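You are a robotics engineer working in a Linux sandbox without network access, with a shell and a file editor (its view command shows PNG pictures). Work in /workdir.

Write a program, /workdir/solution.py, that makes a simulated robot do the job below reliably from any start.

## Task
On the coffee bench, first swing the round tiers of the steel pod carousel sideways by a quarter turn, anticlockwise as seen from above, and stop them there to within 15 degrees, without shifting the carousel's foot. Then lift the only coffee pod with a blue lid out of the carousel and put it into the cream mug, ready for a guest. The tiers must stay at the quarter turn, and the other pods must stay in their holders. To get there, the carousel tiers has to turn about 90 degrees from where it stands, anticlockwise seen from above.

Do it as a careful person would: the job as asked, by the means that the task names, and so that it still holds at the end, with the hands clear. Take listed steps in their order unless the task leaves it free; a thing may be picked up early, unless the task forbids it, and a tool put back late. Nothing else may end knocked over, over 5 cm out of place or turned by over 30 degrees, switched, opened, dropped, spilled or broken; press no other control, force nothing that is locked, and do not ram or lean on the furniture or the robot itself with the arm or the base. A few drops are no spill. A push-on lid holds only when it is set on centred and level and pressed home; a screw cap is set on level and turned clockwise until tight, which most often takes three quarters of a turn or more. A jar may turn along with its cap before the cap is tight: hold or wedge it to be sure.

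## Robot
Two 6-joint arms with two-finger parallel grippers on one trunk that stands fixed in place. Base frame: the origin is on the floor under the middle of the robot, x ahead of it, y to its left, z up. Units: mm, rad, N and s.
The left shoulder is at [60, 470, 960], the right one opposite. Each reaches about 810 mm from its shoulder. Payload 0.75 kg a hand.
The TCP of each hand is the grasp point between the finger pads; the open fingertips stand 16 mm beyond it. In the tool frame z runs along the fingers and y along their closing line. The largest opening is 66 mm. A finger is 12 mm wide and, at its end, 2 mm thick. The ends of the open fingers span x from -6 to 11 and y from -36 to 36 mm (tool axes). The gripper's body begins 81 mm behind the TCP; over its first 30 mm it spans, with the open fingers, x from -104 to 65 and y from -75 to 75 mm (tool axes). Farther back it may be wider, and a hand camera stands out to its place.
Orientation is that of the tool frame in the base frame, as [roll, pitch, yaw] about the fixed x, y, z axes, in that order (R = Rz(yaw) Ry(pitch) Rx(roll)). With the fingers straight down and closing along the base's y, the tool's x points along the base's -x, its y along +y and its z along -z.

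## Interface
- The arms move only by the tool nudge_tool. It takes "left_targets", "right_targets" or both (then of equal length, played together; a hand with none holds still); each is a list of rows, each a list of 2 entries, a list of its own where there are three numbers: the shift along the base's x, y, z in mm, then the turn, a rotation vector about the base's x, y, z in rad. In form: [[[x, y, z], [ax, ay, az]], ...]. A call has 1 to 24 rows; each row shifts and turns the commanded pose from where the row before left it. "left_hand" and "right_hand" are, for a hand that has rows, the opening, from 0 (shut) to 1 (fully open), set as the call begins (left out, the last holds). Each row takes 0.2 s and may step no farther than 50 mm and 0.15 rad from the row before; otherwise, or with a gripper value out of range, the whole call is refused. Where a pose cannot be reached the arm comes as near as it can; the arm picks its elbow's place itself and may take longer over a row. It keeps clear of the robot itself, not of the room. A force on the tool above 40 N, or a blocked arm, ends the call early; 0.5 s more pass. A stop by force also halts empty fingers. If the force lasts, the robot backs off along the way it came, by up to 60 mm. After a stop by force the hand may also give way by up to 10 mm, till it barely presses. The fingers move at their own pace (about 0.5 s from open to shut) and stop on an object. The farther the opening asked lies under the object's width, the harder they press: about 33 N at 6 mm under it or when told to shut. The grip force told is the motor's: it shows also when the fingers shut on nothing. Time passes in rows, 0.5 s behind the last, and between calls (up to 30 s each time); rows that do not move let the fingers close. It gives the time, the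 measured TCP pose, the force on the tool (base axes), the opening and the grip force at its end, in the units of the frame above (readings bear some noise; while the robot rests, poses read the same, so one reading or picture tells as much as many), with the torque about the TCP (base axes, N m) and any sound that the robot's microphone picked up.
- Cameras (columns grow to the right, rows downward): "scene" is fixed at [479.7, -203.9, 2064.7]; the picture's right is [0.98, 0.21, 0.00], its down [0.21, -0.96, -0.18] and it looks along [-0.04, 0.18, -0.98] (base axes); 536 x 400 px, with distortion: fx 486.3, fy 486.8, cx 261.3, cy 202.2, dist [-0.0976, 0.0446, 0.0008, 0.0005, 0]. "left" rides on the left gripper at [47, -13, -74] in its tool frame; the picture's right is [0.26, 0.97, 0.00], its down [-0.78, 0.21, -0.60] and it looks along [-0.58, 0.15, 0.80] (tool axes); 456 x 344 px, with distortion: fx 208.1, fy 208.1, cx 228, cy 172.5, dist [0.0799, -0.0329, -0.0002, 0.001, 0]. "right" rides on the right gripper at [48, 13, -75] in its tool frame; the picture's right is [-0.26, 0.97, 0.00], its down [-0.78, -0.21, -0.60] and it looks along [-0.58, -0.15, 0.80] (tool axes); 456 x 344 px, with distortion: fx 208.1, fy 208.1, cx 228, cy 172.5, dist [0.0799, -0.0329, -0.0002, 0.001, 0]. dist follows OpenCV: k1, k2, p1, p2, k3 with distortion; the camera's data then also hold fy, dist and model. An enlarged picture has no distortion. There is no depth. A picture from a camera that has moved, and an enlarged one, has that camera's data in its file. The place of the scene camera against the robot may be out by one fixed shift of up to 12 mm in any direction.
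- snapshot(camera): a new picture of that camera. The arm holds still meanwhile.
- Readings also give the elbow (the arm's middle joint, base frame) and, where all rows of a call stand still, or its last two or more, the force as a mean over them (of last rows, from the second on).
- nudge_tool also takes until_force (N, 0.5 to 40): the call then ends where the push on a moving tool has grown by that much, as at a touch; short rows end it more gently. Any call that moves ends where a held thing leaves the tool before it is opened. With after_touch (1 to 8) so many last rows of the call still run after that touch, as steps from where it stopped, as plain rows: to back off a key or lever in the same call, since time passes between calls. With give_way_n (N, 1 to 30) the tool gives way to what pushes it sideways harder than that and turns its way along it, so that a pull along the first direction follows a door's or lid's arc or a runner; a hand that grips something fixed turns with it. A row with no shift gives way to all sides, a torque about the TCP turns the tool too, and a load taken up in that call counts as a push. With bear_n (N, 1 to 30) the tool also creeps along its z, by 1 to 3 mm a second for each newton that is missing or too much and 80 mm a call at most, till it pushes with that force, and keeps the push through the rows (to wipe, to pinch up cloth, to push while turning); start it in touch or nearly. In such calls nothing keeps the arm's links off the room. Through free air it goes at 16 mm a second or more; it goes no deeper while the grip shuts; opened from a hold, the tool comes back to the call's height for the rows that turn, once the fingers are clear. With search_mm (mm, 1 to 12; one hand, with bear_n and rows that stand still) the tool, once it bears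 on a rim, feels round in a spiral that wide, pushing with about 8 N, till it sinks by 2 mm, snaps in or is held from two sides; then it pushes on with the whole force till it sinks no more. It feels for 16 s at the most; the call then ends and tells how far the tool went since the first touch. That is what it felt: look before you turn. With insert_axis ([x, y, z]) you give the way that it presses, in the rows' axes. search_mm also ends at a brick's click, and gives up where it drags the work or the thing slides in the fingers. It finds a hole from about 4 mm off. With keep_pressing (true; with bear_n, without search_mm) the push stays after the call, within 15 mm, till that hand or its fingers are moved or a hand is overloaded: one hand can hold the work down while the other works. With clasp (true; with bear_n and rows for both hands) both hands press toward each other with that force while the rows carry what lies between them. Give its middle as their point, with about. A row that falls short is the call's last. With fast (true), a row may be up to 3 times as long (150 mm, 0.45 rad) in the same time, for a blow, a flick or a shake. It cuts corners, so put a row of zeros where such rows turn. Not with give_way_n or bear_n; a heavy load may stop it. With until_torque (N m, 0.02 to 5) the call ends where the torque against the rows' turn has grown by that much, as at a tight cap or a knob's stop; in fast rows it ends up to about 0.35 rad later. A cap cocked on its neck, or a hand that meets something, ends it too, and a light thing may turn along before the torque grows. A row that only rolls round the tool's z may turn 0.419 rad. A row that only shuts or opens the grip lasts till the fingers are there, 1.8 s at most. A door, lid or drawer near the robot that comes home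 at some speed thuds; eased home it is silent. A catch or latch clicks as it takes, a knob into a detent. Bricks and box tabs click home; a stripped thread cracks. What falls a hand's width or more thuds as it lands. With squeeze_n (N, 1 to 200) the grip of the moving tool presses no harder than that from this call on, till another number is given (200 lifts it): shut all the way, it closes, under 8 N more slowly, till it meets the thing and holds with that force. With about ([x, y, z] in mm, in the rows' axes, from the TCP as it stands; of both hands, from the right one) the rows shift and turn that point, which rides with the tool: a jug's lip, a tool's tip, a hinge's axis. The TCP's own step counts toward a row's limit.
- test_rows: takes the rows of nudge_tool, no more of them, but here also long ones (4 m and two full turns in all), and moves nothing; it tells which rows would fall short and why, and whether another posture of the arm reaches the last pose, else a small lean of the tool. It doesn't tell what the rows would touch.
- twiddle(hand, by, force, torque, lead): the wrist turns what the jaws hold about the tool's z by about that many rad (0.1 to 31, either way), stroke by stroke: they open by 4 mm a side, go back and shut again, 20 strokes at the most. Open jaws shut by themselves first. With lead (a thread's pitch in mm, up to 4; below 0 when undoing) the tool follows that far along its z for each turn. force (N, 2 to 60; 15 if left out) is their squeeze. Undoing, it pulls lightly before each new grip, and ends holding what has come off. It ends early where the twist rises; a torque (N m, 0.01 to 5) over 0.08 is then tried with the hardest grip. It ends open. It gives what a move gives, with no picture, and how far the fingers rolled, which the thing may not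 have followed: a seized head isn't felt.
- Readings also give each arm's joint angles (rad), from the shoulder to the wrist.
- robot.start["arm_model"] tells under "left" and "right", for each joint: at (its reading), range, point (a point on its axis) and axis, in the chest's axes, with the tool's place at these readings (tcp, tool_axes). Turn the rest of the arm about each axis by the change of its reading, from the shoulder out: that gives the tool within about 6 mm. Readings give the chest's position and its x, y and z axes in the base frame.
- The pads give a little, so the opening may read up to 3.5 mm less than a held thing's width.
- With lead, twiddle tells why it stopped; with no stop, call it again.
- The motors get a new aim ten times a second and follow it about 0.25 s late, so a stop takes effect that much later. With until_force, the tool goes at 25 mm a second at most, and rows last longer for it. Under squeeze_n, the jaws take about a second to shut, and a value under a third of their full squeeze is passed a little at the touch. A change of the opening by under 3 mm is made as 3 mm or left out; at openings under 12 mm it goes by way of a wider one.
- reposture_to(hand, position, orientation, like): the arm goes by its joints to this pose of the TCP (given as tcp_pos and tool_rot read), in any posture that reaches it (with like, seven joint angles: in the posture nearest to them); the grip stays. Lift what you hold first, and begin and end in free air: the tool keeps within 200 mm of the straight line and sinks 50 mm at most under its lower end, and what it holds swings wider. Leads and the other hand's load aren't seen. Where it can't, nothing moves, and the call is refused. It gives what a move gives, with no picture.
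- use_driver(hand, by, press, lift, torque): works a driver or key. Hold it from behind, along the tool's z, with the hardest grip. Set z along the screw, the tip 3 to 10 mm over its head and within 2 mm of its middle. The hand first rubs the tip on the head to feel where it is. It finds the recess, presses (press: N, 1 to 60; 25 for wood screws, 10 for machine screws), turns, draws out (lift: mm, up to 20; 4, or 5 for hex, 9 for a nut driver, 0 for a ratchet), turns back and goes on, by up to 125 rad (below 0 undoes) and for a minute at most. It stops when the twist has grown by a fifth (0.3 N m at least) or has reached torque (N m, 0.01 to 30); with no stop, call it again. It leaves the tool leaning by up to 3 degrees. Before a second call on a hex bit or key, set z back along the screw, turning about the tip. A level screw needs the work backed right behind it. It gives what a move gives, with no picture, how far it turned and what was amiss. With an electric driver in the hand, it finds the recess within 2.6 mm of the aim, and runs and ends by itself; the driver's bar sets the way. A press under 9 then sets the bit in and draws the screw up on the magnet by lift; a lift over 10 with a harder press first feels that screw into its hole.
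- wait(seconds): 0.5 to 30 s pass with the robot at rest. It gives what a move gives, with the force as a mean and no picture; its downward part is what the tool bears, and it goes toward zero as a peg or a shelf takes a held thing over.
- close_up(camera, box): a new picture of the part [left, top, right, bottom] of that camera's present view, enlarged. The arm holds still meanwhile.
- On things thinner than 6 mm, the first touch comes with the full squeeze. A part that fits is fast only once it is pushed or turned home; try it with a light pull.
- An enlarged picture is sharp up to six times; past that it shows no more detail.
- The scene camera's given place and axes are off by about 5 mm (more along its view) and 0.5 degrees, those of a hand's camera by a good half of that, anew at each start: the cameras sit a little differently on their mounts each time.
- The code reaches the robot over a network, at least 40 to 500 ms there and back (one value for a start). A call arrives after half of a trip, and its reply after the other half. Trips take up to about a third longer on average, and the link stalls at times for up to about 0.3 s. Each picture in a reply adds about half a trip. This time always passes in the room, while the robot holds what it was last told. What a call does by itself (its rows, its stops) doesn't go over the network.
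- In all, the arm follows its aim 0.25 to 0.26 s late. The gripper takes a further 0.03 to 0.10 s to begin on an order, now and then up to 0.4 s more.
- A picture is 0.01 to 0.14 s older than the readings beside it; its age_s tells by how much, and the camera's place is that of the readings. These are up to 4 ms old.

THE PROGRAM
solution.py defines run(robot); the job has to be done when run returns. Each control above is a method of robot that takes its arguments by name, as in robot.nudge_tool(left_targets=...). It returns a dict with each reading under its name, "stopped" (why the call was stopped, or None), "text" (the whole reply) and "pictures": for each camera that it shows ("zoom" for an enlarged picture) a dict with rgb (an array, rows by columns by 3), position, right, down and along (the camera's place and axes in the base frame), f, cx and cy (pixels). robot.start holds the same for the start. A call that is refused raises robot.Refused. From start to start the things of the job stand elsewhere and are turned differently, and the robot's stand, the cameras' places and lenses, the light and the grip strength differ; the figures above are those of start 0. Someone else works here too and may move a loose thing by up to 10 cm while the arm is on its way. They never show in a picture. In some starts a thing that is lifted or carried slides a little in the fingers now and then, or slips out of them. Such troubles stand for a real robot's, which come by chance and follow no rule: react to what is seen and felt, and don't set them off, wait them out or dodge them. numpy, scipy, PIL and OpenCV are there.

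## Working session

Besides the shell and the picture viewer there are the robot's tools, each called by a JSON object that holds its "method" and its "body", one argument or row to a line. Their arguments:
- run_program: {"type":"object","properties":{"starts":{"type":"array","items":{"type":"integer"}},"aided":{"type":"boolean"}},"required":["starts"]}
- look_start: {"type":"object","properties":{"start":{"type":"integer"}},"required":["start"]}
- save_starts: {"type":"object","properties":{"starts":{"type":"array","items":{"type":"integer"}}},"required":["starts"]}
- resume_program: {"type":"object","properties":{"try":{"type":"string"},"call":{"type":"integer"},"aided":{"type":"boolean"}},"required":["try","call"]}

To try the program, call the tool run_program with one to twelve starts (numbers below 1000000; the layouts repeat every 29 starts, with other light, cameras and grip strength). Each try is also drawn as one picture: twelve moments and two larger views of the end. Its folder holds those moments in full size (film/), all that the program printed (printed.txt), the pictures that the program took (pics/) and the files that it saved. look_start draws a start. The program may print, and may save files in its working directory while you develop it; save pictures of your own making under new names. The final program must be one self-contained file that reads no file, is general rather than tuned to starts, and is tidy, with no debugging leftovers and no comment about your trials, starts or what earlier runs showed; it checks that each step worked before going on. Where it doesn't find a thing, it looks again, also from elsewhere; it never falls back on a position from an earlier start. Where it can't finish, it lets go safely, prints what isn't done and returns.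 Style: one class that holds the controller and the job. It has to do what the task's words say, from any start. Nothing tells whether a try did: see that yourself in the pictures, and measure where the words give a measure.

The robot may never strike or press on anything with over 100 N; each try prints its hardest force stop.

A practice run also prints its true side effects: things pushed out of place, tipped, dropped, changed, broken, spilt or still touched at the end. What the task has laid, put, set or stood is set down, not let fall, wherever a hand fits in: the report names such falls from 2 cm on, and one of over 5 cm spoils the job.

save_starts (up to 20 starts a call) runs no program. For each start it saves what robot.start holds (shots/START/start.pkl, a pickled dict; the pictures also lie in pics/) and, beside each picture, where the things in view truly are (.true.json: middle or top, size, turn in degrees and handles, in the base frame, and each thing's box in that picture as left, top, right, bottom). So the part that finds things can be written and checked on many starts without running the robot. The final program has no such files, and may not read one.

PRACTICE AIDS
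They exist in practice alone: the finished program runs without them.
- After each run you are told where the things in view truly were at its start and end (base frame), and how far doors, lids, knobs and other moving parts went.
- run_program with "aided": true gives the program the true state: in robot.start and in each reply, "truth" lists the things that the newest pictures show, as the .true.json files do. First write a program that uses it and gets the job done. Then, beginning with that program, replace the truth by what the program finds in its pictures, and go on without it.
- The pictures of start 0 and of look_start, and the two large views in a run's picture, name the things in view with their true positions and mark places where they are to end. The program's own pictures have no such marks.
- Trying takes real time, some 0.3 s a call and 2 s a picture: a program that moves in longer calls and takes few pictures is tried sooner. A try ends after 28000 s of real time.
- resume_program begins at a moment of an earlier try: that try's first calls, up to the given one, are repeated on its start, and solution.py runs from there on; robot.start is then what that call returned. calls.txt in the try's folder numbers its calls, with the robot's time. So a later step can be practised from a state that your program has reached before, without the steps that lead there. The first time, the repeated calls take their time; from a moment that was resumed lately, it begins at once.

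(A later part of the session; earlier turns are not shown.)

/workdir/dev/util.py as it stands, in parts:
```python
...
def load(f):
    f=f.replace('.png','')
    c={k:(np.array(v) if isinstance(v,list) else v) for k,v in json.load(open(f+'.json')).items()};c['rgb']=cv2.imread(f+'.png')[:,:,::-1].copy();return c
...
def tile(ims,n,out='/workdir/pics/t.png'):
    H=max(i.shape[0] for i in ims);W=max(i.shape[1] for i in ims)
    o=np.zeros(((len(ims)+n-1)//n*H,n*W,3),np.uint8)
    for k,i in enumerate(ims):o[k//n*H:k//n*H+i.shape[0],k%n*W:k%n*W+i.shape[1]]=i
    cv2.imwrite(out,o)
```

{"method": "run_program", "body": {
  "starts": [0,4,7,13],
  "aided": true
}}

```text
start 0: the program ran to its end; ended at 184 s after 102 calls; force stops 0; side effects: none; picture: runs/010_start0/film.png
truly, at the start (base frame, mm): carousel tiers middle [620.0, 15.0, 1019.0], turned to 0.0 degrees (shut 0.0, open 360.0); coffee pod middle [650.0, 61.0, 1109.0], turned -30.0 degrees; mug middle [490.0, -137.0, 977.0], turned 178.0 degrees; small cup button middle [513.0, 260.0, 1158.0], slid to -0.0 (shut 0.0, open 3.0); toaster cancel button middle [510.0, -565.0, 968.0], slid to -0.0 (shut 0.0, open 2.0); brass weight middle [500.0, -390.0, 955.0], turned -90.0 degrees; toaster browning dial middle [507.0, -625.0, 968.0], turned to 100.0 degrees (shut 0.0, open 250.0); sugar packet dish middle [550.0, 385.0, 960.0], turned -90.0 degrees; sugar packet middle [550.0, 385.0, 948.0], turned -82.0 degrees; toaster lever middle [615.0, -595.0, 1053.0], slid to -0.0 (shut 0.0, open 76.0); brewer lid middle [569.0, 215.0, 1205.0], turned to -0.0 degrees (shut 0.0, open 80.0); toaster middle [632.0, -595.0, 1025.0], turned -90.0 degrees; painted glass bowl middle [670.0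, -340.0, 993.0], turned -90.0 degrees
truly, at the end (base frame, mm): carousel tiers middle [620.0, 15.0, 1019.0], turned to 89.9 degrees (shut 0.0, open 360.0); coffee pod middle [516.0, -138.0, 959.0], turned 50.0 degrees; mug middle [490.0, -137.0, 977.0], turned 178.0 degrees; large cup button middle [513.0, 170.0, 1158.0], slid to -0.0 (shut 0.0, open 3.0); coffee pod middle [592.0, -33.0, 977.0], turned -120.0 degrees; small cup button middle [513.0, 260.0, 1158.0], slid to -0.0 (shut 0.0, open 3.0); coffee pod middle [593.0, 63.0, 977.0], turned 120.0 degrees; syrup pump middle [654.0, -115.0, 1276.0], slid to -0.0 (shut 0.0, open 20.0); brewer lid middle [569.0, 215.0, 1205.0], turned to -0.0 degrees (shut 0.0, open 80.0); sugar packet dish middle [550.0, 385.0, 960.0], turned -90.0 degrees; sugar packet middle [550.0, 385.0, 948.0], turned -82.0 degrees; coffee pod middle [647.0, -33.0, 977.0], turned -60.0 degrees; syrup bottle middle [670.0, -115.0, 1077.0], turned -90.0 degrees; pod carousel middle [620.0, 15.0, 1037.0], turned -90.0 degrees; coffee pod middle [648.0, 63.0, 977.0], turned 60.0 degrees; coffee pod middle [675.0, 15.0, 977.0], turned 0.0 degrees
truly, parts that move: carousel tiers turns from 0 (shut) to 360 (open) degrees: 0 at the start, 0 to 89.9 on the way, 89.9 at the end; small cup button slides from 0 (shut) to 3 (open) mm: -0 at the start, -0 to -0 on the way, -0 at the end; toaster cancel button slides from 0 (shut) to 2 (open) mm: -0 at the start, -0 to -0 on the way, -0 at the end; toaster browning dial turns from 0 (shut) to 250 (open) degrees: 100 at the start, 100 to 100 on the way, 100 at the end; toaster lever slides from 0 (shut) to 76 (open) mm: -0 at the start, -0 to -0 on the way, -0 at the end; brewer lid turns from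 0 (shut) to 80 (open) degrees: -0 at the start, -0 to -0 on the way, -0 at the end; syrup pump slides from 0 (shut) to 20 (open) mm: -0 at the start, -0 to -0 on the way, -0 at the end; large cup button slides from 0 (shut) to 3 (open) mm: -0 at the start, -0 to -0 on the way, -0 at the end

start 4: the program ran to its end; ended at 146 s after 101 calls; force stops 0; side effects: none; picture: runs/010_start4/film.png
truly, at the start (base frame, mm): carousel tiers middle [520.0, 115.0, 1019.0], turned to 0.0 degrees (shut 0.0, open 360.0); coffee pod middle [550.0, 161.0, 1109.0], turned -30.0 degrees; mug middle [393.0, -119.0, 977.0], turned -106.0 degrees; large cup button middle [413.0, 270.0, 1158.0], slid to -0.0 (shut 0.0, open 3.0); brewer lid middle [469.0, 315.0, 1205.0], turned to -0.0 degrees (shut 0.0, open 80.0); toaster cancel button middle [410.0, -465.0, 968.0], slid to -0.0 (shut 0.0, open 2.0); toaster browning dial middle [407.0, -525.0, 968.0], turned to 100.0 degrees (shut 0.0, open 250.0); toaster lever middle [515.0, -495.0, 1053.0], slid to -0.0 (shut 0.0, open 76.0); toaster middle [532.0, -495.0, 1025.0], turned -90.0 degrees; coffee pod middle [472.0, 142.0, 977.0], turned 150.0 degrees; brass weight middle [400.0, -290.0, 955.0], turned -90.0 degrees; coffee pod middle [472.0, 87.0, 977.0], turned -150.0 degrees; pod coffee brewer middle [540.0, 315.0, 1076.0], turned -90.0 degrees; syrup pump middle [554.0, -15.0, 1276.0], slid to -0.0 (shut 0.0, open 20.0); coffee pod middle [520.0, 60.0, 977.0], turned -90.0 degrees; pod carousel middle [520.0, 115.0, 1037.0], turned -90.0 degrees
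truly, at the end (base frame, mm): carousel tiers middle [520.0, 115.0, 1019.0], turned to 90.2 degrees (shut 0.0, open 360.0); coffee pod middle [389.0, -108.0, 959.0], turned 2.0 degrees; mug middle [389.0, -120.0, 977.0], turned -111.0 degrees; toaster cancel button middle [410.0, -465.0, 968.0], slid to -0.0 (shut 0.0, open 2.0); toaster browning dial middle [407.0, -525.0, 968.0], turned to 100.0 degrees (shut 0.0, open 250.0); toaster lever middle [515.0, -495.0, 1053.0], slid to -0.0 (shut 0.0, open 76.0); toaster middle [532.0, -495.0, 1025.0], turned -90.0 degrees; brewer lid middle [469.0, 315.0, 1205.0], turned to -0.0 degrees (shut 0.0, open 80.0); brass weight middle [400.0, -290.0, 955.0], turned -90.0 degrees; coffee pod middle [493.0, 67.0, 977.0], turned -120.0 degrees; coffee pod middle [492.0, 163.0, 977.0], turned 120.0 degrees; syrup pump middle [554.0, -15.0, 1276.0], slid to -0.0 (shut 0.0, open 20.0); pod carousel middle [520.0, 115.0, 1037.0], turned -90.0 degrees; coffee pod middle [548.0, 67.0, 977.0], turned -60.0 degrees; coffee pod middle [547.0, 163.0, 977.0], turned 60.0 degrees; syrup bottle middle [570.0, -15.0, 1077.0], turned -90.0 degrees
truly, parts that move: carousel tiers turns from 0 (shut) to 360 (open) degrees: 0 at the start, 0 to 90.3 on the way, 90.2 at the end; large cup button slides from 0 (shut) to 3 (open) mm: -0 at the start, -0 to -0 on the way, -0 at the end; brewer lid turns from 0 (shut) to 80 (open) degrees: -0 at the start, -0 to -0 on the way, -0 at the end; toaster cancel button slides from 0 (shut) to 2 (open) mm: -0 at the start, -0 to -0 on the way, -0 at the end; toaster browning dial turns from 0 (shut) to 250 (open) degrees: 100 at the start, 100 to 100 on the way, 100 at the end; toaster lever slides from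 0 (shut) to 76 (open) mm: -0 at the start, -0 to -0 on the way, -0 at the end; syrup pump slides from 0 (shut) to 20 (open) mm: -0 at the start, -0 to -0 on the way, -0 at the end

start 7: the program ran to its end; ended at 110 s after 82 calls; force stops 0; side effects: none; picture: runs/010_start7/film.png
truly, at the start (base frame, mm): carousel tiers middle [620.0, 65.0, 1019.0], turned to 0.0 degrees (shut 0.0, open 360.0); coffee pod middle [650.0, 111.0, 1109.0], turned -30.0 degrees; mug middle [491.0, -103.0, 977.0], turned -162.0 degrees; toaster cancel button middle [510.0, -515.0, 968.0], slid to -0.0 (shut 0.0, open 2.0); toaster browning dial middle [507.0, -575.0, 968.0], turned to 100.0 degrees (shut 0.0, open 250.0); brass weight middle [500.0, -340.0, 955.0], turned -90.0 degrees; sugar packet dish middle [550.0, 435.0, 960.0], turned -90.0 degrees; sugar packet middle [550.0, 435.0, 948.0], turned -82.0 degrees; toaster lever middle [615.0, -545.0, 1053.0], slid to -0.0 (shut 0.0, open 76.0); brewer lid middle [569.0, 265.0, 1205.0], turned to -0.0 degrees (shut 0.0, open 80.0); toaster middle [632.0, -545.0, 1025.0], turned -90.0 degrees; pod coffee brewer middle [640.0, 265.0, 1076.0], turned -90.0 degrees; painted glass bowl middle [670.0, -290.0, 993.0], turned -90.0 degrees; dark roast pouch middle [730.0, 435.0, 1065.0], turned -80.0 degrees
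truly, at the end (base frame, mm): carousel tiers middle [620.0, 65.0, 1019.0], turned to 93.7 degrees (shut 0.0, open 360.0); coffee pod middle [511.0, -96.0, 959.0], turned 15.0 degrees; mug middle [491.0, -103.0, 977.0], turned -162.0 degrees; brewer lid middle [569.0, 265.0, 1205.0], turned to -0.0 degrees (shut 0.0, open 80.0); toaster cancel button middle [510.0, -515.0, 968.0], slid to -0.0 (shut 0.0, open 2.0); coffee pod middle [590.0, 111.0, 977.0], turned 124.0 degrees; toaster browning dial middle [507.0, -575.0, 968.0], turned to 100.0 degrees (shut 0.0, open 250.0); coffee pod middle [596.0, 16.0, 977.0], turned -116.0 degrees; brass weight middle [500.0, -340.0, 955.0], turned -90.0 degrees; coffee pod middle [644.0, 114.0, 977.0], turned 64.0 degrees; syrup pump middle [654.0, -65.0, 1276.0], slid to -0.0 (shut 0.0, open 20.0); pod carousel middle [620.0, 65.0, 1037.0], turned -90.0 degrees; toaster lever middle [615.0, -545.0, 1053.0], slid to -0.0 (shut 0.0, open 76.0); coffee pod middle [651.0, 19.0, 977.0], turned -56.0 degrees; pod coffee brewer middle [640.0, 265.0, 1076.0], turned -90.0 degrees; coffee pod middle [675.0, 69.0, 977.0], turned 4.0 degrees
truly, parts that move: carousel tiers turns from 0 (shut) to 360 (open) degrees: 0 at the start, 0 to 93.7 on the way, 93.7 at the end; toaster cancel button slides from 0 (shut) to 2 (open) mm: -0 at the start, -0 to -0 on the way, -0 at the end; toaster browning dial turns from 0 (shut) to 250 (open) degrees: 100 at the start, 100 to 100 on the way, 100 at the end; toaster lever slides from 0 (shut) to 76 (open) mm: -0 at the start, -0 to -0 on the way, -0 at the end; brewer lid turns from 0 (shut) to 80 (open) degrees: -0 at the start, -0 to -0 on the way, -0 at the end; syrup pump slides from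 0 (shut) to 20 (open) mm: -0 at the start, -0 to -0 on the way, -0 at the end

start 13: the program crashed; ended at 108 s after 57 calls; force stops 0; side effects: pod was dragged, not carried; picture: runs/010_start13/film.png
truly, at the start (base frame, mm): carousel tiers middle [520.0, 15.0, 1019.0], turned to 0.0 degrees (shut 0.0, open 360.0); coffee pod middle [550.0, 61.0, 1109.0], turned -30.0 degrees; mug middle [383.0, -138.0, 977.0], turned -150.0 degrees; toaster cancel button middle [410.0, -565.0, 968.0], slid to -0.0 (shut 0.0, open 2.0); small cup button middle [413.0, 260.0, 1158.0], slid to -0.0 (shut 0.0, open 3.0); brass weight middle [400.0, -390.0, 955.0], turned -90.0 degrees; sugar packet dish middle [450.0, 385.0, 960.0], turned -90.0 degrees; toaster lever middle [515.0, -595.0, 1053.0], slid to -0.0 (shut 0.0, open 76.0); sugar packet middle [450.0, 385.0, 948.0], turned -82.0 degrees; toaster middle [532.0, -595.0, 1025.0], turned -90.0 degrees; brewer lid middle [469.0, 215.0, 1205.0], turned to -0.0 degrees (shut 0.0, open 80.0); painted glass bowl middle [570.0, -340.0, 993.0], turned -90.0 degrees; dark roast pouch middle [630.0, 385.0, 1065.0], turned -80.0 degrees; pod coffee brewer middle [540.0, 215.0, 1076.0], turned -90.0 degrees; brewer water tank middle [631.0, 215.0, 1132.0], turned -90.0 degrees
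truly, at the end (base frame, mm): carousel tiers middle [520.0, 15.0, 1019.0], turned to 89.8 degrees (shut 0.0, open 360.0); coffee pod middle [474.0, 45.0, 1109.0], turned 60.0 degrees; mug middle [383.0, -138.0, 977.0], turned -150.0 degrees; syrup pump middle [554.0, -115.0, 1276.0], slid to -0.0 (shut 0.0, open 20.0); large cup button middle [413.0, 170.0, 1158.0], slid to -0.0 (shut 0.0, open 3.0); coffee pod middle [492.0, -33.0, 977.0], turned -120.0 degrees; syrup bottle middle [570.0, -115.0, 1077.0], turned -90.0 degrees; coffee pod middle [547.0, -33.0, 977.0], turned -60.0 degrees; small cup button middle [413.0, 260.0, 1158.0], slid to -0.0 (shut 0.0, open 3.0); brewer lid middle [469.0, 215.0, 1205.0], turned to -0.0 degrees (shut 0.0, open 80.0); coffee pod middle [548.0, 63.0, 977.0], turned 60.0 degrees; coffee pod middle [575.0, 15.0, 977.0], turned 0.0 degrees; pod carousel middle [520.0, 15.0, 1037.0], turned -90.0 degrees; sugar packet dish middle [450.0, 385.0, 960.0], turned -90.0 degrees; sugar packet middle [450.0, 385.0, 948.0], turned -82.0 degrees; pod coffee brewer middle [540.0, 215.0, 1076.0], turned -90.0 degrees
truly, parts that move: carousel tiers turns from 0 (shut) to 360 (open) degrees: 0 at the start, 0 to 89.8 on the way, 89.8 at the end; toaster cancel button slides from 0 (shut) to 2 (open) mm: -0 at the start, -0 to -0 on the way, -0 at the end; small cup button slides from 0 (shut) to 3 (open) mm: -0 at the start, -0 to -0 on the way, -0 at the end; toaster lever slides from 0 (shut) to 76 (open) mm: -0 at the start, -0 to -0 on the way, -0 at the end; brewer lid turns from 0 (shut) to 80 (open) degrees: -0 at the start, -0 to -0 on the way, -0 at the end; syrup pump slides from 0 (shut) to 20 (open) mm: -0 at the start, -0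 to -0 on the way, -0 at the end; large cup button slides from 0 (shut) to 3 (open) mm: -0 at the start, -0 to -0 on the way, -0 at the end
Traceback (most recent call last):
  File "solution.py", line 618, in run
    try: job.work()
         ~~~~~~~~^^
  File "solution.py", line 557, in work
    self.pick(lid, tilt)
    ~~~~~~~~~^^^^^^^^^^^
  File "solution.py", line 517, in pick
    raise self.Trouble("the hand camera does not make out the blue pod")
<run_path>.PodJob.Trouble: the hand camera does not make out the blue pod
```

```bash
cd /workdir && for s in 0 4 7 13; do echo "== $s"; grep -E "STROKE|TRUE carousel t|TRUE pod c|TRUE mug|sight_|fit_|calib|plan_|find_mug|find_car" runs/010_start$s/log.txt | sed 's/ *TRUE carousel tiers.*\], /T /; s/ 1087.0//; s/ 1131.0//' | cut -c1-140; done
```

```text
== 0
T 0.0)
      TRUE mug ([509.0, -138.0, 977.0], 0)
#2 find_carousel -> ([608.0 3.3] [638.4 49.8])
      TRUE pod carousel ([620.0, 15.0, 1037.0], 0)
#7 calibrate_mount -> ([-0.4 1.2 19.6] 0.38)
#8 fit_label -> ([651.9 62.8 1129.1] [-0.018 0.051 0.999] 0.24)
#8 sight_lid -> True offset [12.5 15.9 -3.7] lean [2.9 1.0 0.0]
STROKE 176.00 48.00 3.00
#18 find_carousel -> ([607.5 3.3] [638.5 49.8])
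STROKE 176.00 48.00 0.00
#27 find_carousel -> ([607.5 3.3] [638.5 49.8])
STROKE 176.00 48.00 -3.00
T 0.3)
#36 find_carousel -> ([607.7 3.3] [638.2 49.9])
STROKE 176.00 48.00 -6.00
T 0.4)
T 41.8)
#45 find_carousel -> ([607.9 3.1] [600.2 57.7])
STROKE 176.00 48.00 -6.00
T 87.0)
#54 find_carousel -> ([607.8 3.2] [564.5 35.5])
STROKE 218.47 5.53 -6.00
T 89.9)
#63 find_carousel -> ([608.1 3.2] [562.9 33.2])
#65 find_mug -> [497.0 -150.0 1025.0]
#65 plan_carry -> (right 74)
#70 fit_label -> ([573.8 51.7 1125.4] [0.003 0.002 1.000] 0.24)
#70 sight_lid -> True offset [11.0 18.7 -5.2] lean [3.1 0.9 0.0]
#72 fit_label -> ([574.4 50.7 1126.2] [-0.003 -0.001 1.000] 0.26)
#72 sight_lid -> True offset [11.3 17.4 -4.9] lean [3.0 1.0 0.0]
#84 find_mug -> [497.1 -150.0 1025.0]
#87 sight_mug -> ([505.5 -133.3 1025.9] 0.28) guess err [-2.9 1.1 -3.9] seen err [-5.7 0.4 2.0]
#90 sight_mug -> ([532.7 -126.3 1016.7] 0.14) guess err [-2.6 0.0 -2.9] seen err [21.7 6.2 -6.2]
#94 sight_mug -> ([509.8 -132.8 1025.2] 0.42) guess err [-2.8 -0.8 -4.7] seen err [-1.5 -1.1 0.4]
#96 sight_mug -> ([516.0 -132.8 1037.7] 0.22) guess err [-2.7 -1.1 -4.6] seen err [4.9 -1.3 13.1]
== 4
T 0.0)
      TRUE mug ([398.0, -101.0, 977.0], 0)
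      TRUE pod carousel ([520.0, 115.0, 1037.0], 0)
#2 find_carousel -> ([510.7 104.5] [539.2 149.6])
#7 calibrate_mount -> ([-2.3 -3.4 16.7] 0.61)
#8 fit_label -> ([544.8 165.4 1107.6] [0.074 0.065 0.995] 0.32)
#8 sight_lid -> True offset [10.8 20.4 -5.4] lean [3.7 -4.3 0.0]
STROKE 176.00 48.00 3.00
#18 find_carousel -> ([510.8 104.6] [539.2 149.6])
STROKE 176.00 48.00 0.00
T 34.8)
#27 find_carousel -> ([510.5 103.7] [507.9 158.3])
STROKE 176.00 48.00 0.00
T 59.6)
T 59.8)
#36 find_carousel -> ([510.5 104.2] [485.1 152.5])
STROKE 192.04 31.96 0.00
#46 find_carousel -> ([510.5 104.2] [485.1 152.5])
STROKE 192.02 31.98 -3.00
T 90.3)
#55 find_carousel -> ([510.6 104.4] [463.9 133.6])
#57 find_mug -> [387.1 -112.3 1025.0]
#57 plan_carry -> (left 50)
#61 fit_label -> ([474.4 152.1 1122.0] [-0.010 -0.006 1.000] 0.24)
#61 sight_lid -> True offset [10.0 18.2 -10.0] lean [3.4 -3.7 -0.0]
#63 fit_label -> ([473.9 150.6 1122.0] [-0.006 0.008 1.000] 0.22)
#63 sight_lid -> True offset [9.8 17.4 -9.1] lean [3.8 -3.3 -0.0]
T 90.2)
#76 find_mug -> [387.3 -112.5 1025.0]
#79 sight_mug -> ([361.4 -66.1 1061.5] 0.20) guess err [-4.1 -0.9 -14.9] seen err [-39.8 28.2 30.8]
#82 sight_mug -> ([405.8 -105.4 1025.4] 0.19) guess err [-4.5 0.6 -16.6] seen err [4.3 -9.7 -7.0]
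#86 sight_mug -> ([407.5 -112.7 1025.6] 0.31) guess err [-5.9 -0.1 -16.8] seen err [4.6 -17.7 -7.0]
      TRUE mug ([398.0, -101.0, 978.0], 0)
      TRUE mug ([398.0, -102.0, 978.0], 1)
      TRUE mug ([397.0, -101.0, 978.0], 1)
      TRUE mug ([398.0, -101.0, 978.0], 1)
      TRUE mug ([398.0, -101.0, 977.0], 0)
#93 sight_mug -> ([409.0 -113.9 1022.7] 0.30) guess err [-7.4 -0.4 -16.7] seen err [4.5 -19.2 -9.9]
      TRUE mug ([396.0, -102.0, 978.0], 2)
      TRUE mug ([396.0, -102.0, 977.0], 0)
== 7
T 0.0)
      TRUE mug ([509.0, -97.0, 977.0], 0)
#2 find_carousel -> ([618.2 70.5] [648.6 117.1])
      TRUE pod carousel ([620.0, 65.0, 1037.0], 0)
#8 calibrate_mount -> ([4.0 -0.9 11.5] 0.62)
#9 fit_label -> ([646.5 107.2 1128.6] [0.002 0.055 0.999] 0.23)
#9 sight_lid -> True offset [-2.0 -6.4 2.4] lean [3.1 -0.1 0.0]
STROKE 176.00 48.00 3.00
#18 find_carousel -> ([621.1 72.9] [648.6 117.1])
STROKE 176.00 48.00 0.00
T 30.4)
T 30.5)
#26 find_carousel -> ([618.4 70.5] [621.3 126.1])
STROKE 176.00 48.00 0.00
T 46.7)
T 46.8)
#34 find_carousel -> ([618.2 70.1] [605.9 124.5])
STROKE 177.85 46.15 -3.00
T 93.5)
T 93.6)
#42 find_carousel -> ([618.3 70.9] [571.5 98.5])
#44 find_mug -> [505.6 -88.1 1025.0]
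#44 plan_carry -> (left 66)
#48 fit_label -> ([570.6 89.2 1133.1] [-0.012 -0.003 1.000] 0.23)
#48 sight_lid -> True offset [-1.5 -9.5 1.0] lean [3.0 0.6 -0.0]
#50 fit_label -> ([569.4 89.1 1132.4] [-0.002 0.002 1.000] 0.22)
#50 sight_lid -> True offset [-2.1 -9.3 1.3] lean [3.1 0.7 -0.0]
T 93.7)
#62 find_mug -> [505.6 -88.1 1025.0]
#65 sight_mug -> ([514.0 -69.4 1055.6] 0.19) guess err [1.8 3.7 -5.7] seen err [12.3 31.7 23.6]
#68 sight_mug -> ([496.7 -96.6 1048.4] 0.08) guess err [-0.3 2.3 -6.3] seen err [-7.1 3.1 15.9]
#73 sight_mug -> ([500.7 -98.0 1028.1] 0.32) guess err [0.3 3.1 -6.2] seen err [-2.5 2.5 -4.3]
#75 sight_mug -> ([505.5 -99.8 1028.3] 0.38) guess err [-0.2 3.6 -7.1] seen err [1.8 1.2 -5.1]
== 13
T 0.0)
      TRUE mug ([399.0, -128.0, 977.0], 0)
#2 find_carousel -> ([514.0 12.6] [541.6 57.0])
      TRUE pod carousel ([520.0, 15.0, 1037.0], 0)
#7 calibrate_mount -> ([1.2 -0.1 15.4] 0.40)
#8 fit_label -> ([553.7 59.4 1126.7] [0.004 0.007 1.000] 0.24)
#8 sight_lid -> True offset [12.3 2.9 -3.5] lean [0.429 -0.240 0.000]
STROKE 176.00 48.00 3.00
#18 find_carousel -> ([510.3 9.4] [541.5 57.0])
STROKE 176.00 48.00 0.00
T 0.3)
#26 find_carousel -> ([514.2 12.4] [541.2 57.1])
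STROKE 176.00 48.00 -3.00
T 0.1)
T 17.4)
#35 find_carousel -> ([514.2 12.3] [526.6 63.7])
STROKE 176.00 48.00 -6.00
T 17.1)
T 62.8)
#43 find_carousel -> ([512.6 13.2] [484.9 58.6])
STROKE 195.24 28.76 -6.00
T 62.4)
T 89.8)
#51 find_carousel -> ([513.1 12.8] [466.4 41.0])
#53 find_mug -> [391.5 -130.9 1025.0]
#53 plan_carry -> (right 58)
#57 fit_label -> ([400.6 -20.0 1157.6] [-0.069 0.103 0.992] 13.80)
#57 sight_lid -> False offset [12.3 2.9 -3.5] lean [0.429 -0.240 0.000]
```

```bash
cd /workdir && cat >> dev/util.py <<'EOF'
def pk(run,by,kind='enlarge'):
    out=[]
    for f in sorted(glob.glob(f'/workdir/runs/{run}/[0-9]*_{kind}_*.pkl')):
        d=pickle.load(open(f,'rb'));d['f']=f[14:]
        if by in d['by']: out.append(d)
    return out
def bgr(c): return c['rgb'][:,:,::-1].copy()
def text(im,t): cv2.putText(im,t,(3,14),0,0.45,(0,255,255),1);return im
EOF
python3 - <<'EOF'
import sys;sys.path.insert(0,'/workdir/dev')
from util import *
D=pk('010_*','sight_mug')+pk('010_start13','sight_lid')
tile([cv2.resize(text(bgr(d['cam']),d['f']),None,fx=.8,fy=.8) for d in D],4)
EOF
```

```text
(no output)
```

View /workdir/pics/t.png

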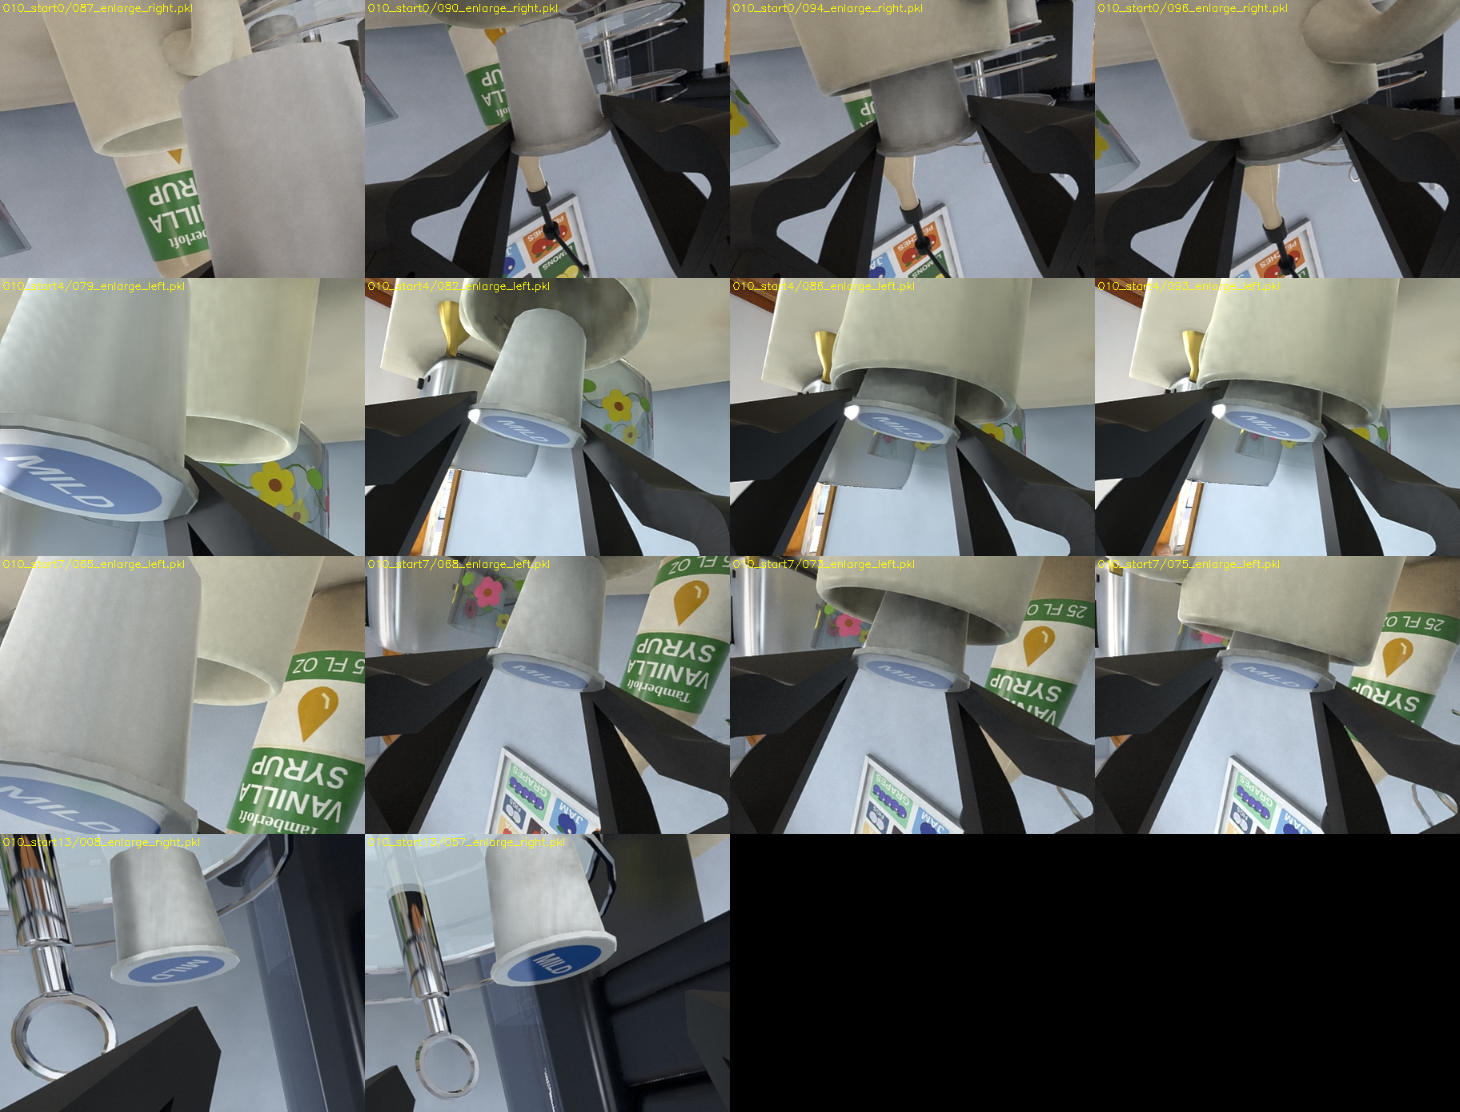

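```bash
cd /workdir && for s in 4 7; do echo "== $s"; awk '/plan_carry/{f=1} f' runs/010_start$s/log.txt | grep -vE "match|sight_|fit_|TRUE mug|find_label" | sed 's/ *TRUE coffee pod/   P/' | cut -c1-110 | head -52; done
python3 - <<'EOF'
import sys;sys.path.insert(0,'/workdir/dev')
from util import *
D=[d for d in pk('010_*','pick') if 'sight_lid' not in d['by']]
tile([text(bgr(d['cam']),d['f']) for d in D[::2]+D[1::2]],3)
EOF
```

```text
== 4
#57 plan_carry -> (left 50)
  #58 t91 l 4 [268.3 125.4 1173.2] e [-2.3 1.0 1.2] h-20/t60/r0 F16 w0.0/20 
  #59 t92 l 1 [268.3 125.0 1173.5] e [-2.3 0.6 1.5] h-20/t60/r0 F3 w65.9/0 
  #60 t95 l 8 [388.4 130.0 1177.1] e [0.6 -0.6 -3.5] h15/t50/r0 F25 w65.9/0 
  #62 t96 l 3 [440.4 142.9 1162.7] e [0.325 0.217 -0.329] h15/t50/r0 F26 w65.9/0 
  #64 t98 l 4 [449.0 141.7 1131.7] e [1.0 -2.3 -3.4] h15/t50/r0 F27 w65.9/0 
  #65 t99 l 2 [448.5 144.9 1133.9] e [0.5 0.9 -1.2] h15/t50/r0 F25 w65.9/0 
  #66 t101 l 6 [471.0 152.7 1125.5] e [-1.2 2.2 2.4] h15/t50/r0 F24 w65.9/0 
  #67 t102 l 2 [472.3 150.6 1123.7] e [0.103 0.082 0.558] h15/t50/r0 F23 w65.9/0 
  #69 t104 l 1 [473.0 149.9 1124.5] e [0.8 -0.6 1.4] h15/t50/r0 F20 w48.1/10 
      TRUE carousel tiers ([520.0, 115.0, 1019.0], 90.2)
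   P ([474.0, 143.0, 1109.0], 0)
  #70 t105 l 1 [473.1 149.8 1124.7] e [0.9 -0.7 1.6] h15/t50/r0 F19 w48.1/10 
  #71 t108 l 5 [472.0 150.8 1162.3] e [-0.197 0.282 -0.842] h15/t50/r0 F22 w48.1/8 
   P ([474.0, 146.0, 1145.0], 7)
  #73 t110 l 5 [387.0 124.1 1162.3] e [1.7 -3.1 -0.8] h15/t50/r0 F25 w48.1/8 
   P ([390.0, 119.0, 1146.0], 8)
  #74 t111 l 4 [269.9 125.4 1174.6] e [-0.7 1.0 2.6] h15/t50/r0 F23 w48.1/8 
   P ([275.0, 120.0, 1159.0], 9)
   P ([274.0, 120.0, 1159.0], 9)
#76 find_mug -> [387.3 -112.5 1025.0]
  #77 t116 l 17 [287.8 -25.0 1077.8] e [-2.3 4.9 -3.1] h-60/t50/r0 F17 w47.7/10 
   P ([287.0, -29.0, 1049.0], 4)
  #78 t119 l 11 [290.4 -30.9 1079.0] e [0.3 -1.0 -1.9] h-60/t50/r0 F21 w47.7/10 
   P ([288.0, -38.0, 1050.0], 9)
   P ([288.0, -39.0, 1050.0], 9)
  #80 t122 l 11 [396.3 -92.8 1076.8] e [-0.0 1.0 -5.3] h-60/t50/r-0 F28 w47.7/11 
   P ([393.0, -100.0, 1046.0], 5)
  #81 t123 l 2 [397.8 -93.4 1081.7] e [1.5 0.4 -0.4] h-60/t50/r0 F21 w47.4/10 
   P ([395.0, -100.0, 1051.0], 6)
  #85 t126 l 7 [396.2 -94.7 1047.9] e [-0.1 -0.9 -1.2] h-60/t50/r0 F30 w47.4/11 
   P ([392.0, -102.0, 1017.0], 5)
   P ([392.0, -102.0, 1017.0], 6)
  #87 t128 l 3 [395.9 -94.3 1044.4] e [-0.4 -0.5 7.3] h-60/t50/r0 F28 w47.4/10 
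   P ([391.0, -102.0, 1014.0], 6)
  #88 t129 l 3 [396.1 -95.1 1044.0] e [-0.2 -1.3 6.9] h-60/t50/r0 F15 w47.4/10 
   P ([391.0, -103.0, 1014.0], 7)
  #89 t130 l 3 [394.7 -94.3 1044.1] e [-1.6 -0.5 7.0] h-60/t50/r0 F15 w47.7/10 
   P ([390.0, -102.0, 1013.0], 6)
  #90 t132 l 3 [395.2 -94.0 1044.2] e [-1.1 -0.2 7.1] h-60/t50/r0 F16 w47.7/10 
   P ([390.0, -101.0, 1014.0], 6)
  #91 t133 l 3 [396.6 -94.5 1043.9] e [0.3 -0.7 6.8] h-60/t50/r0 F19 w47.7/10 
   P ([391.0, -102.0, 1013.0], 6)
  #92 t134 l 3 [396.7 -94.4 1043.8] e [0.4 -0.6 6.7] h-60/t50/r0 F23 w47.7/10 
  #94 t135 l 1 [397.6 -93.3 1043.3] e [1.3 0.5 6.2] h-60/t50/r0 F19 w57.7/1 
   P ([391.0, -108.0, 960.0], 2)
  #95 t137 l 5 [397.5 -89.5 1043.4] e [1.2 4.3 -38.7] h-60/t50/r0 F28 w57.7/0 
   P ([389.0, -108.0, 959.0], 0)
  #96 t140 l 13 [397.4 -97.7 1078.1] e [1.1 -3.9 -4.0] h-60/t50/r0 F11 w57.7/0 
  #97 t142 l 7 [290.7 -29.4 1090.2] e [0.6 0.5 9.3] h-60/t50/r0 F21 w57.7/0 
  #98 t144 l 4 [289.0 -28.3 1083.5] e [-1.1 1.6 2.6] h-60/t50/r0 F9 w57.7/0 
  #99 t146 l 6 [270.1 120.7 1179.4] e [-0.5 -3.7 7.4] h-20/t60/r-0 F17 w57.7/0 
== 7
#44 plan_carry -> (left 66)
  #45 t70 l 4 [375.5 90.9 1174.0] e [-2.8 -0.0 2.0] h-20/t60/r-0 F17 w0.0/16 
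  #46 t71 l 1 [376.1 91.6 1173.4] e [-2.2 0.7 1.4] h-20/t60/r-0 F18 w66.0/0 
  #47 t73 l 6 [479.3 85.3 1184.3] e [-0.3 -2.1 -4.1] h3/t66/r0 F23 w66.0/0 
  #49 t74 l 3 [536.3 88.8 1172.2] e [1.3 1.6 -1.8] h3/t66/r0 F27 w66.0/0 
  #51 t76 l 4 [543.4 85.8 1141.8] e [0.9 -2.0 -3.3] h3/t66/r0 F30 w66.0/0 
  #52 t77 l 6 [566.5 91.3 1135.0] e [-1.0 2.2 1.9] h3/t66/r0 F26 w66.0/0 
  #53 t78 l 2 [568.3 89.1 1134.4] e [0.8 0.0 1.3] h3/t66/r0 F23 w66.0/0 
  #55 t80 l 1 [569.0 89.1 1135.2] e [1.5 0.0 2.1] h3/t66/r0 F18 w47.5/10 
      TRUE carousel tiers ([620.0, 65.0, 1019.0], 93.7)
   P ([572.0, 93.0, 1109.0], 0)
  #56 t81 l 1 [569.1 89.1 1135.2] e [1.6 0.0 2.1] h3/t66/r0 F18 w47.5/10 
  #57 t83 l 5 [568.1 88.8 1170.9] e [0.6 -0.3 -2.2] h3/t66/r0 F32 w47.5/10 
   P ([574.0, 92.0, 1140.0], 15)
  #59 t85 l 5 [477.9 81.3 1174.1] e [0.3 -3.1 1.0] h3/t66/r0 F26 w47.5/9 
   P ([485.0, 85.0, 1143.0], 15)
  #60 t87 l 4 [377.3 91.7 1175.4] e [-1.0 0.8 3.4] h3/t66/r-0 F20 w46.6/10 
   P ([383.0, 97.0, 1146.0], 16)
#62 find_mug -> [505.6 -88.1 1025.0]
  #63 t90 l 11 [380.1 -57.8 1088.6] e [-3.2 4.3 -2.7] h-45/t66/r0 F18 w46.6/10 
   P ([386.0, -55.0, 1058.0], 14)
  #64 t92 l 6 [384.4 -61.8 1091.8] e [1.1 0.3 0.5] h-45/t66/r-0 F5 w46.6/10 
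   P ([393.0, -59.0, 1062.0], 18)
  #66 t95 l 11 [501.4 -97.4 1085.3] e [-0.8 -1.3 -6.8] h-45/t66/r-0 F30 w46.6/9 
   P ([508.0, -96.0, 1054.0], 17)
  #67 t96 l 3 [503.5 -96.4 1091.4] e [1.3 -0.3 -0.7] h-45/t66/r-0 F30 w46.6/10 
   P ([510.0, -95.0, 1061.0], 17)
  #71 t99 l 7 [504.0 -95.2 1055.4] e [1.8 0.9 -3.7] h-45/t66/r-0 F31 w46.6/10 
   P ([511.0, -93.0, 1024.0], 17)
  #72 t100 l 2 [501.9 -96.2 1057.3] e [-0.3 -0.1 -1.8] h-45/t66/r-0 F8 w46.6/10 
   P ([509.0, -94.0, 1027.0], 17)
  #74 t101 l 3 [501.4 -95.7 1048.2] e [-0.8 0.4 1.1] h-45/t66/r-0 F10 w46.3/9 
   P ([508.0, -93.0, 1018.0], 17)
   P ([508.0, -93.0, 1017.0], 17)
  #76 t103 l 1 [500.6 -96.1 1046.9] e [-1.6 0.0 -0.2] h-45/t66/r-0 F4 w58.3/0 
   P ([511.0, -96.0, 959.0], 0)
  #77 t104 l 6 [501.6 -98.0 1100.6] e [-0.6 -1.9 8.5] h-45/t66/r-0 F10 w58.3/0 
  #78 t106 l 3 [502.2 -96.9 1094.7] e [-0.0 -0.8 2.6] h-45/t66/r-0 F29 w58.3/0 
  #79 t108 l 7 [384.5 -61.3 1090.5] e [1.2 0.8 -0.8] h-45/t66/r0 F17 w58.3/0 
  #80 t110 l 6 [377.5 88.6 1179.2] e [-0.8 -2.3 7.2] h-20/t60/r0 F7 w58.3/0 
```

View /workdir/pics/t.png

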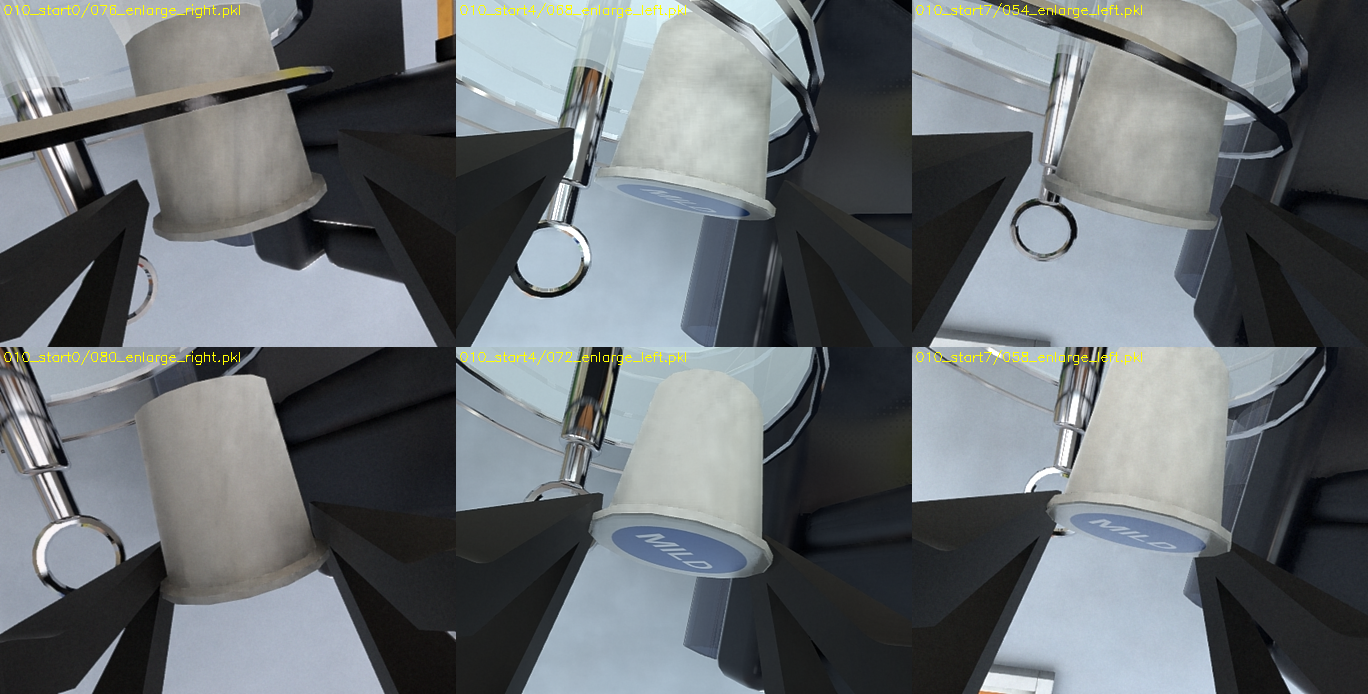

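```bash
cd /workdir && python3 - <<'EOF'
import sys;sys.path.insert(0,'/workdir/dev')
from util import *
D=[pk('010_start7','find_carousel')[1],pk('010_start13','find_carousel')[1],pk('010_start4','find_carousel')[-1],pk('010_start0','find_carousel')[-1]]
tile([cv2.resize(text(bgr(d['cam']),d['f']),None,fx=1.4,fy=1.4,interpolation=cv2.INTER_CUBIC) for d in D],2)
EOF
grep -B4 "#18 find_car" runs/010_start7/log.txt runs/010_start13/log.txt | cut -c1-120
```

```text
runs/010_start7/log.txt-#17 find_label -> [647.6 116.9 1131.0]
runs/010_start7/log.txt-#17 match -> ([617.7 71.4 1087.0] 0.67)
runs/010_start7/log.txt-#18 match -> ([621.1 72.9 1087.0] 0.45)
runs/010_start7/log.txt-#18 find_label -> [648.6 117.1 1131.0]
runs/010_start7/log.txt:#18 find_carousel -> ([621.1 72.9 1087.0] [648.6 117.1 1131.0])
--
runs/010_start13/log.txt-#17 find_label -> [540.9 57.1 1131.0]
runs/010_start13/log.txt-#17 match -> ([510.9 12.4 1087.0] 0.71)
runs/010_start13/log.txt-#18 match -> ([510.3 9.4 1087.0] 0.48)
runs/010_start13/log.txt-#18 find_label -> [541.5 57.0 1131.0]
runs/010_start13/log.txt:#18 find_carousel -> ([510.3 9.4 1087.0] [541.5 57.0 1131.0])
```

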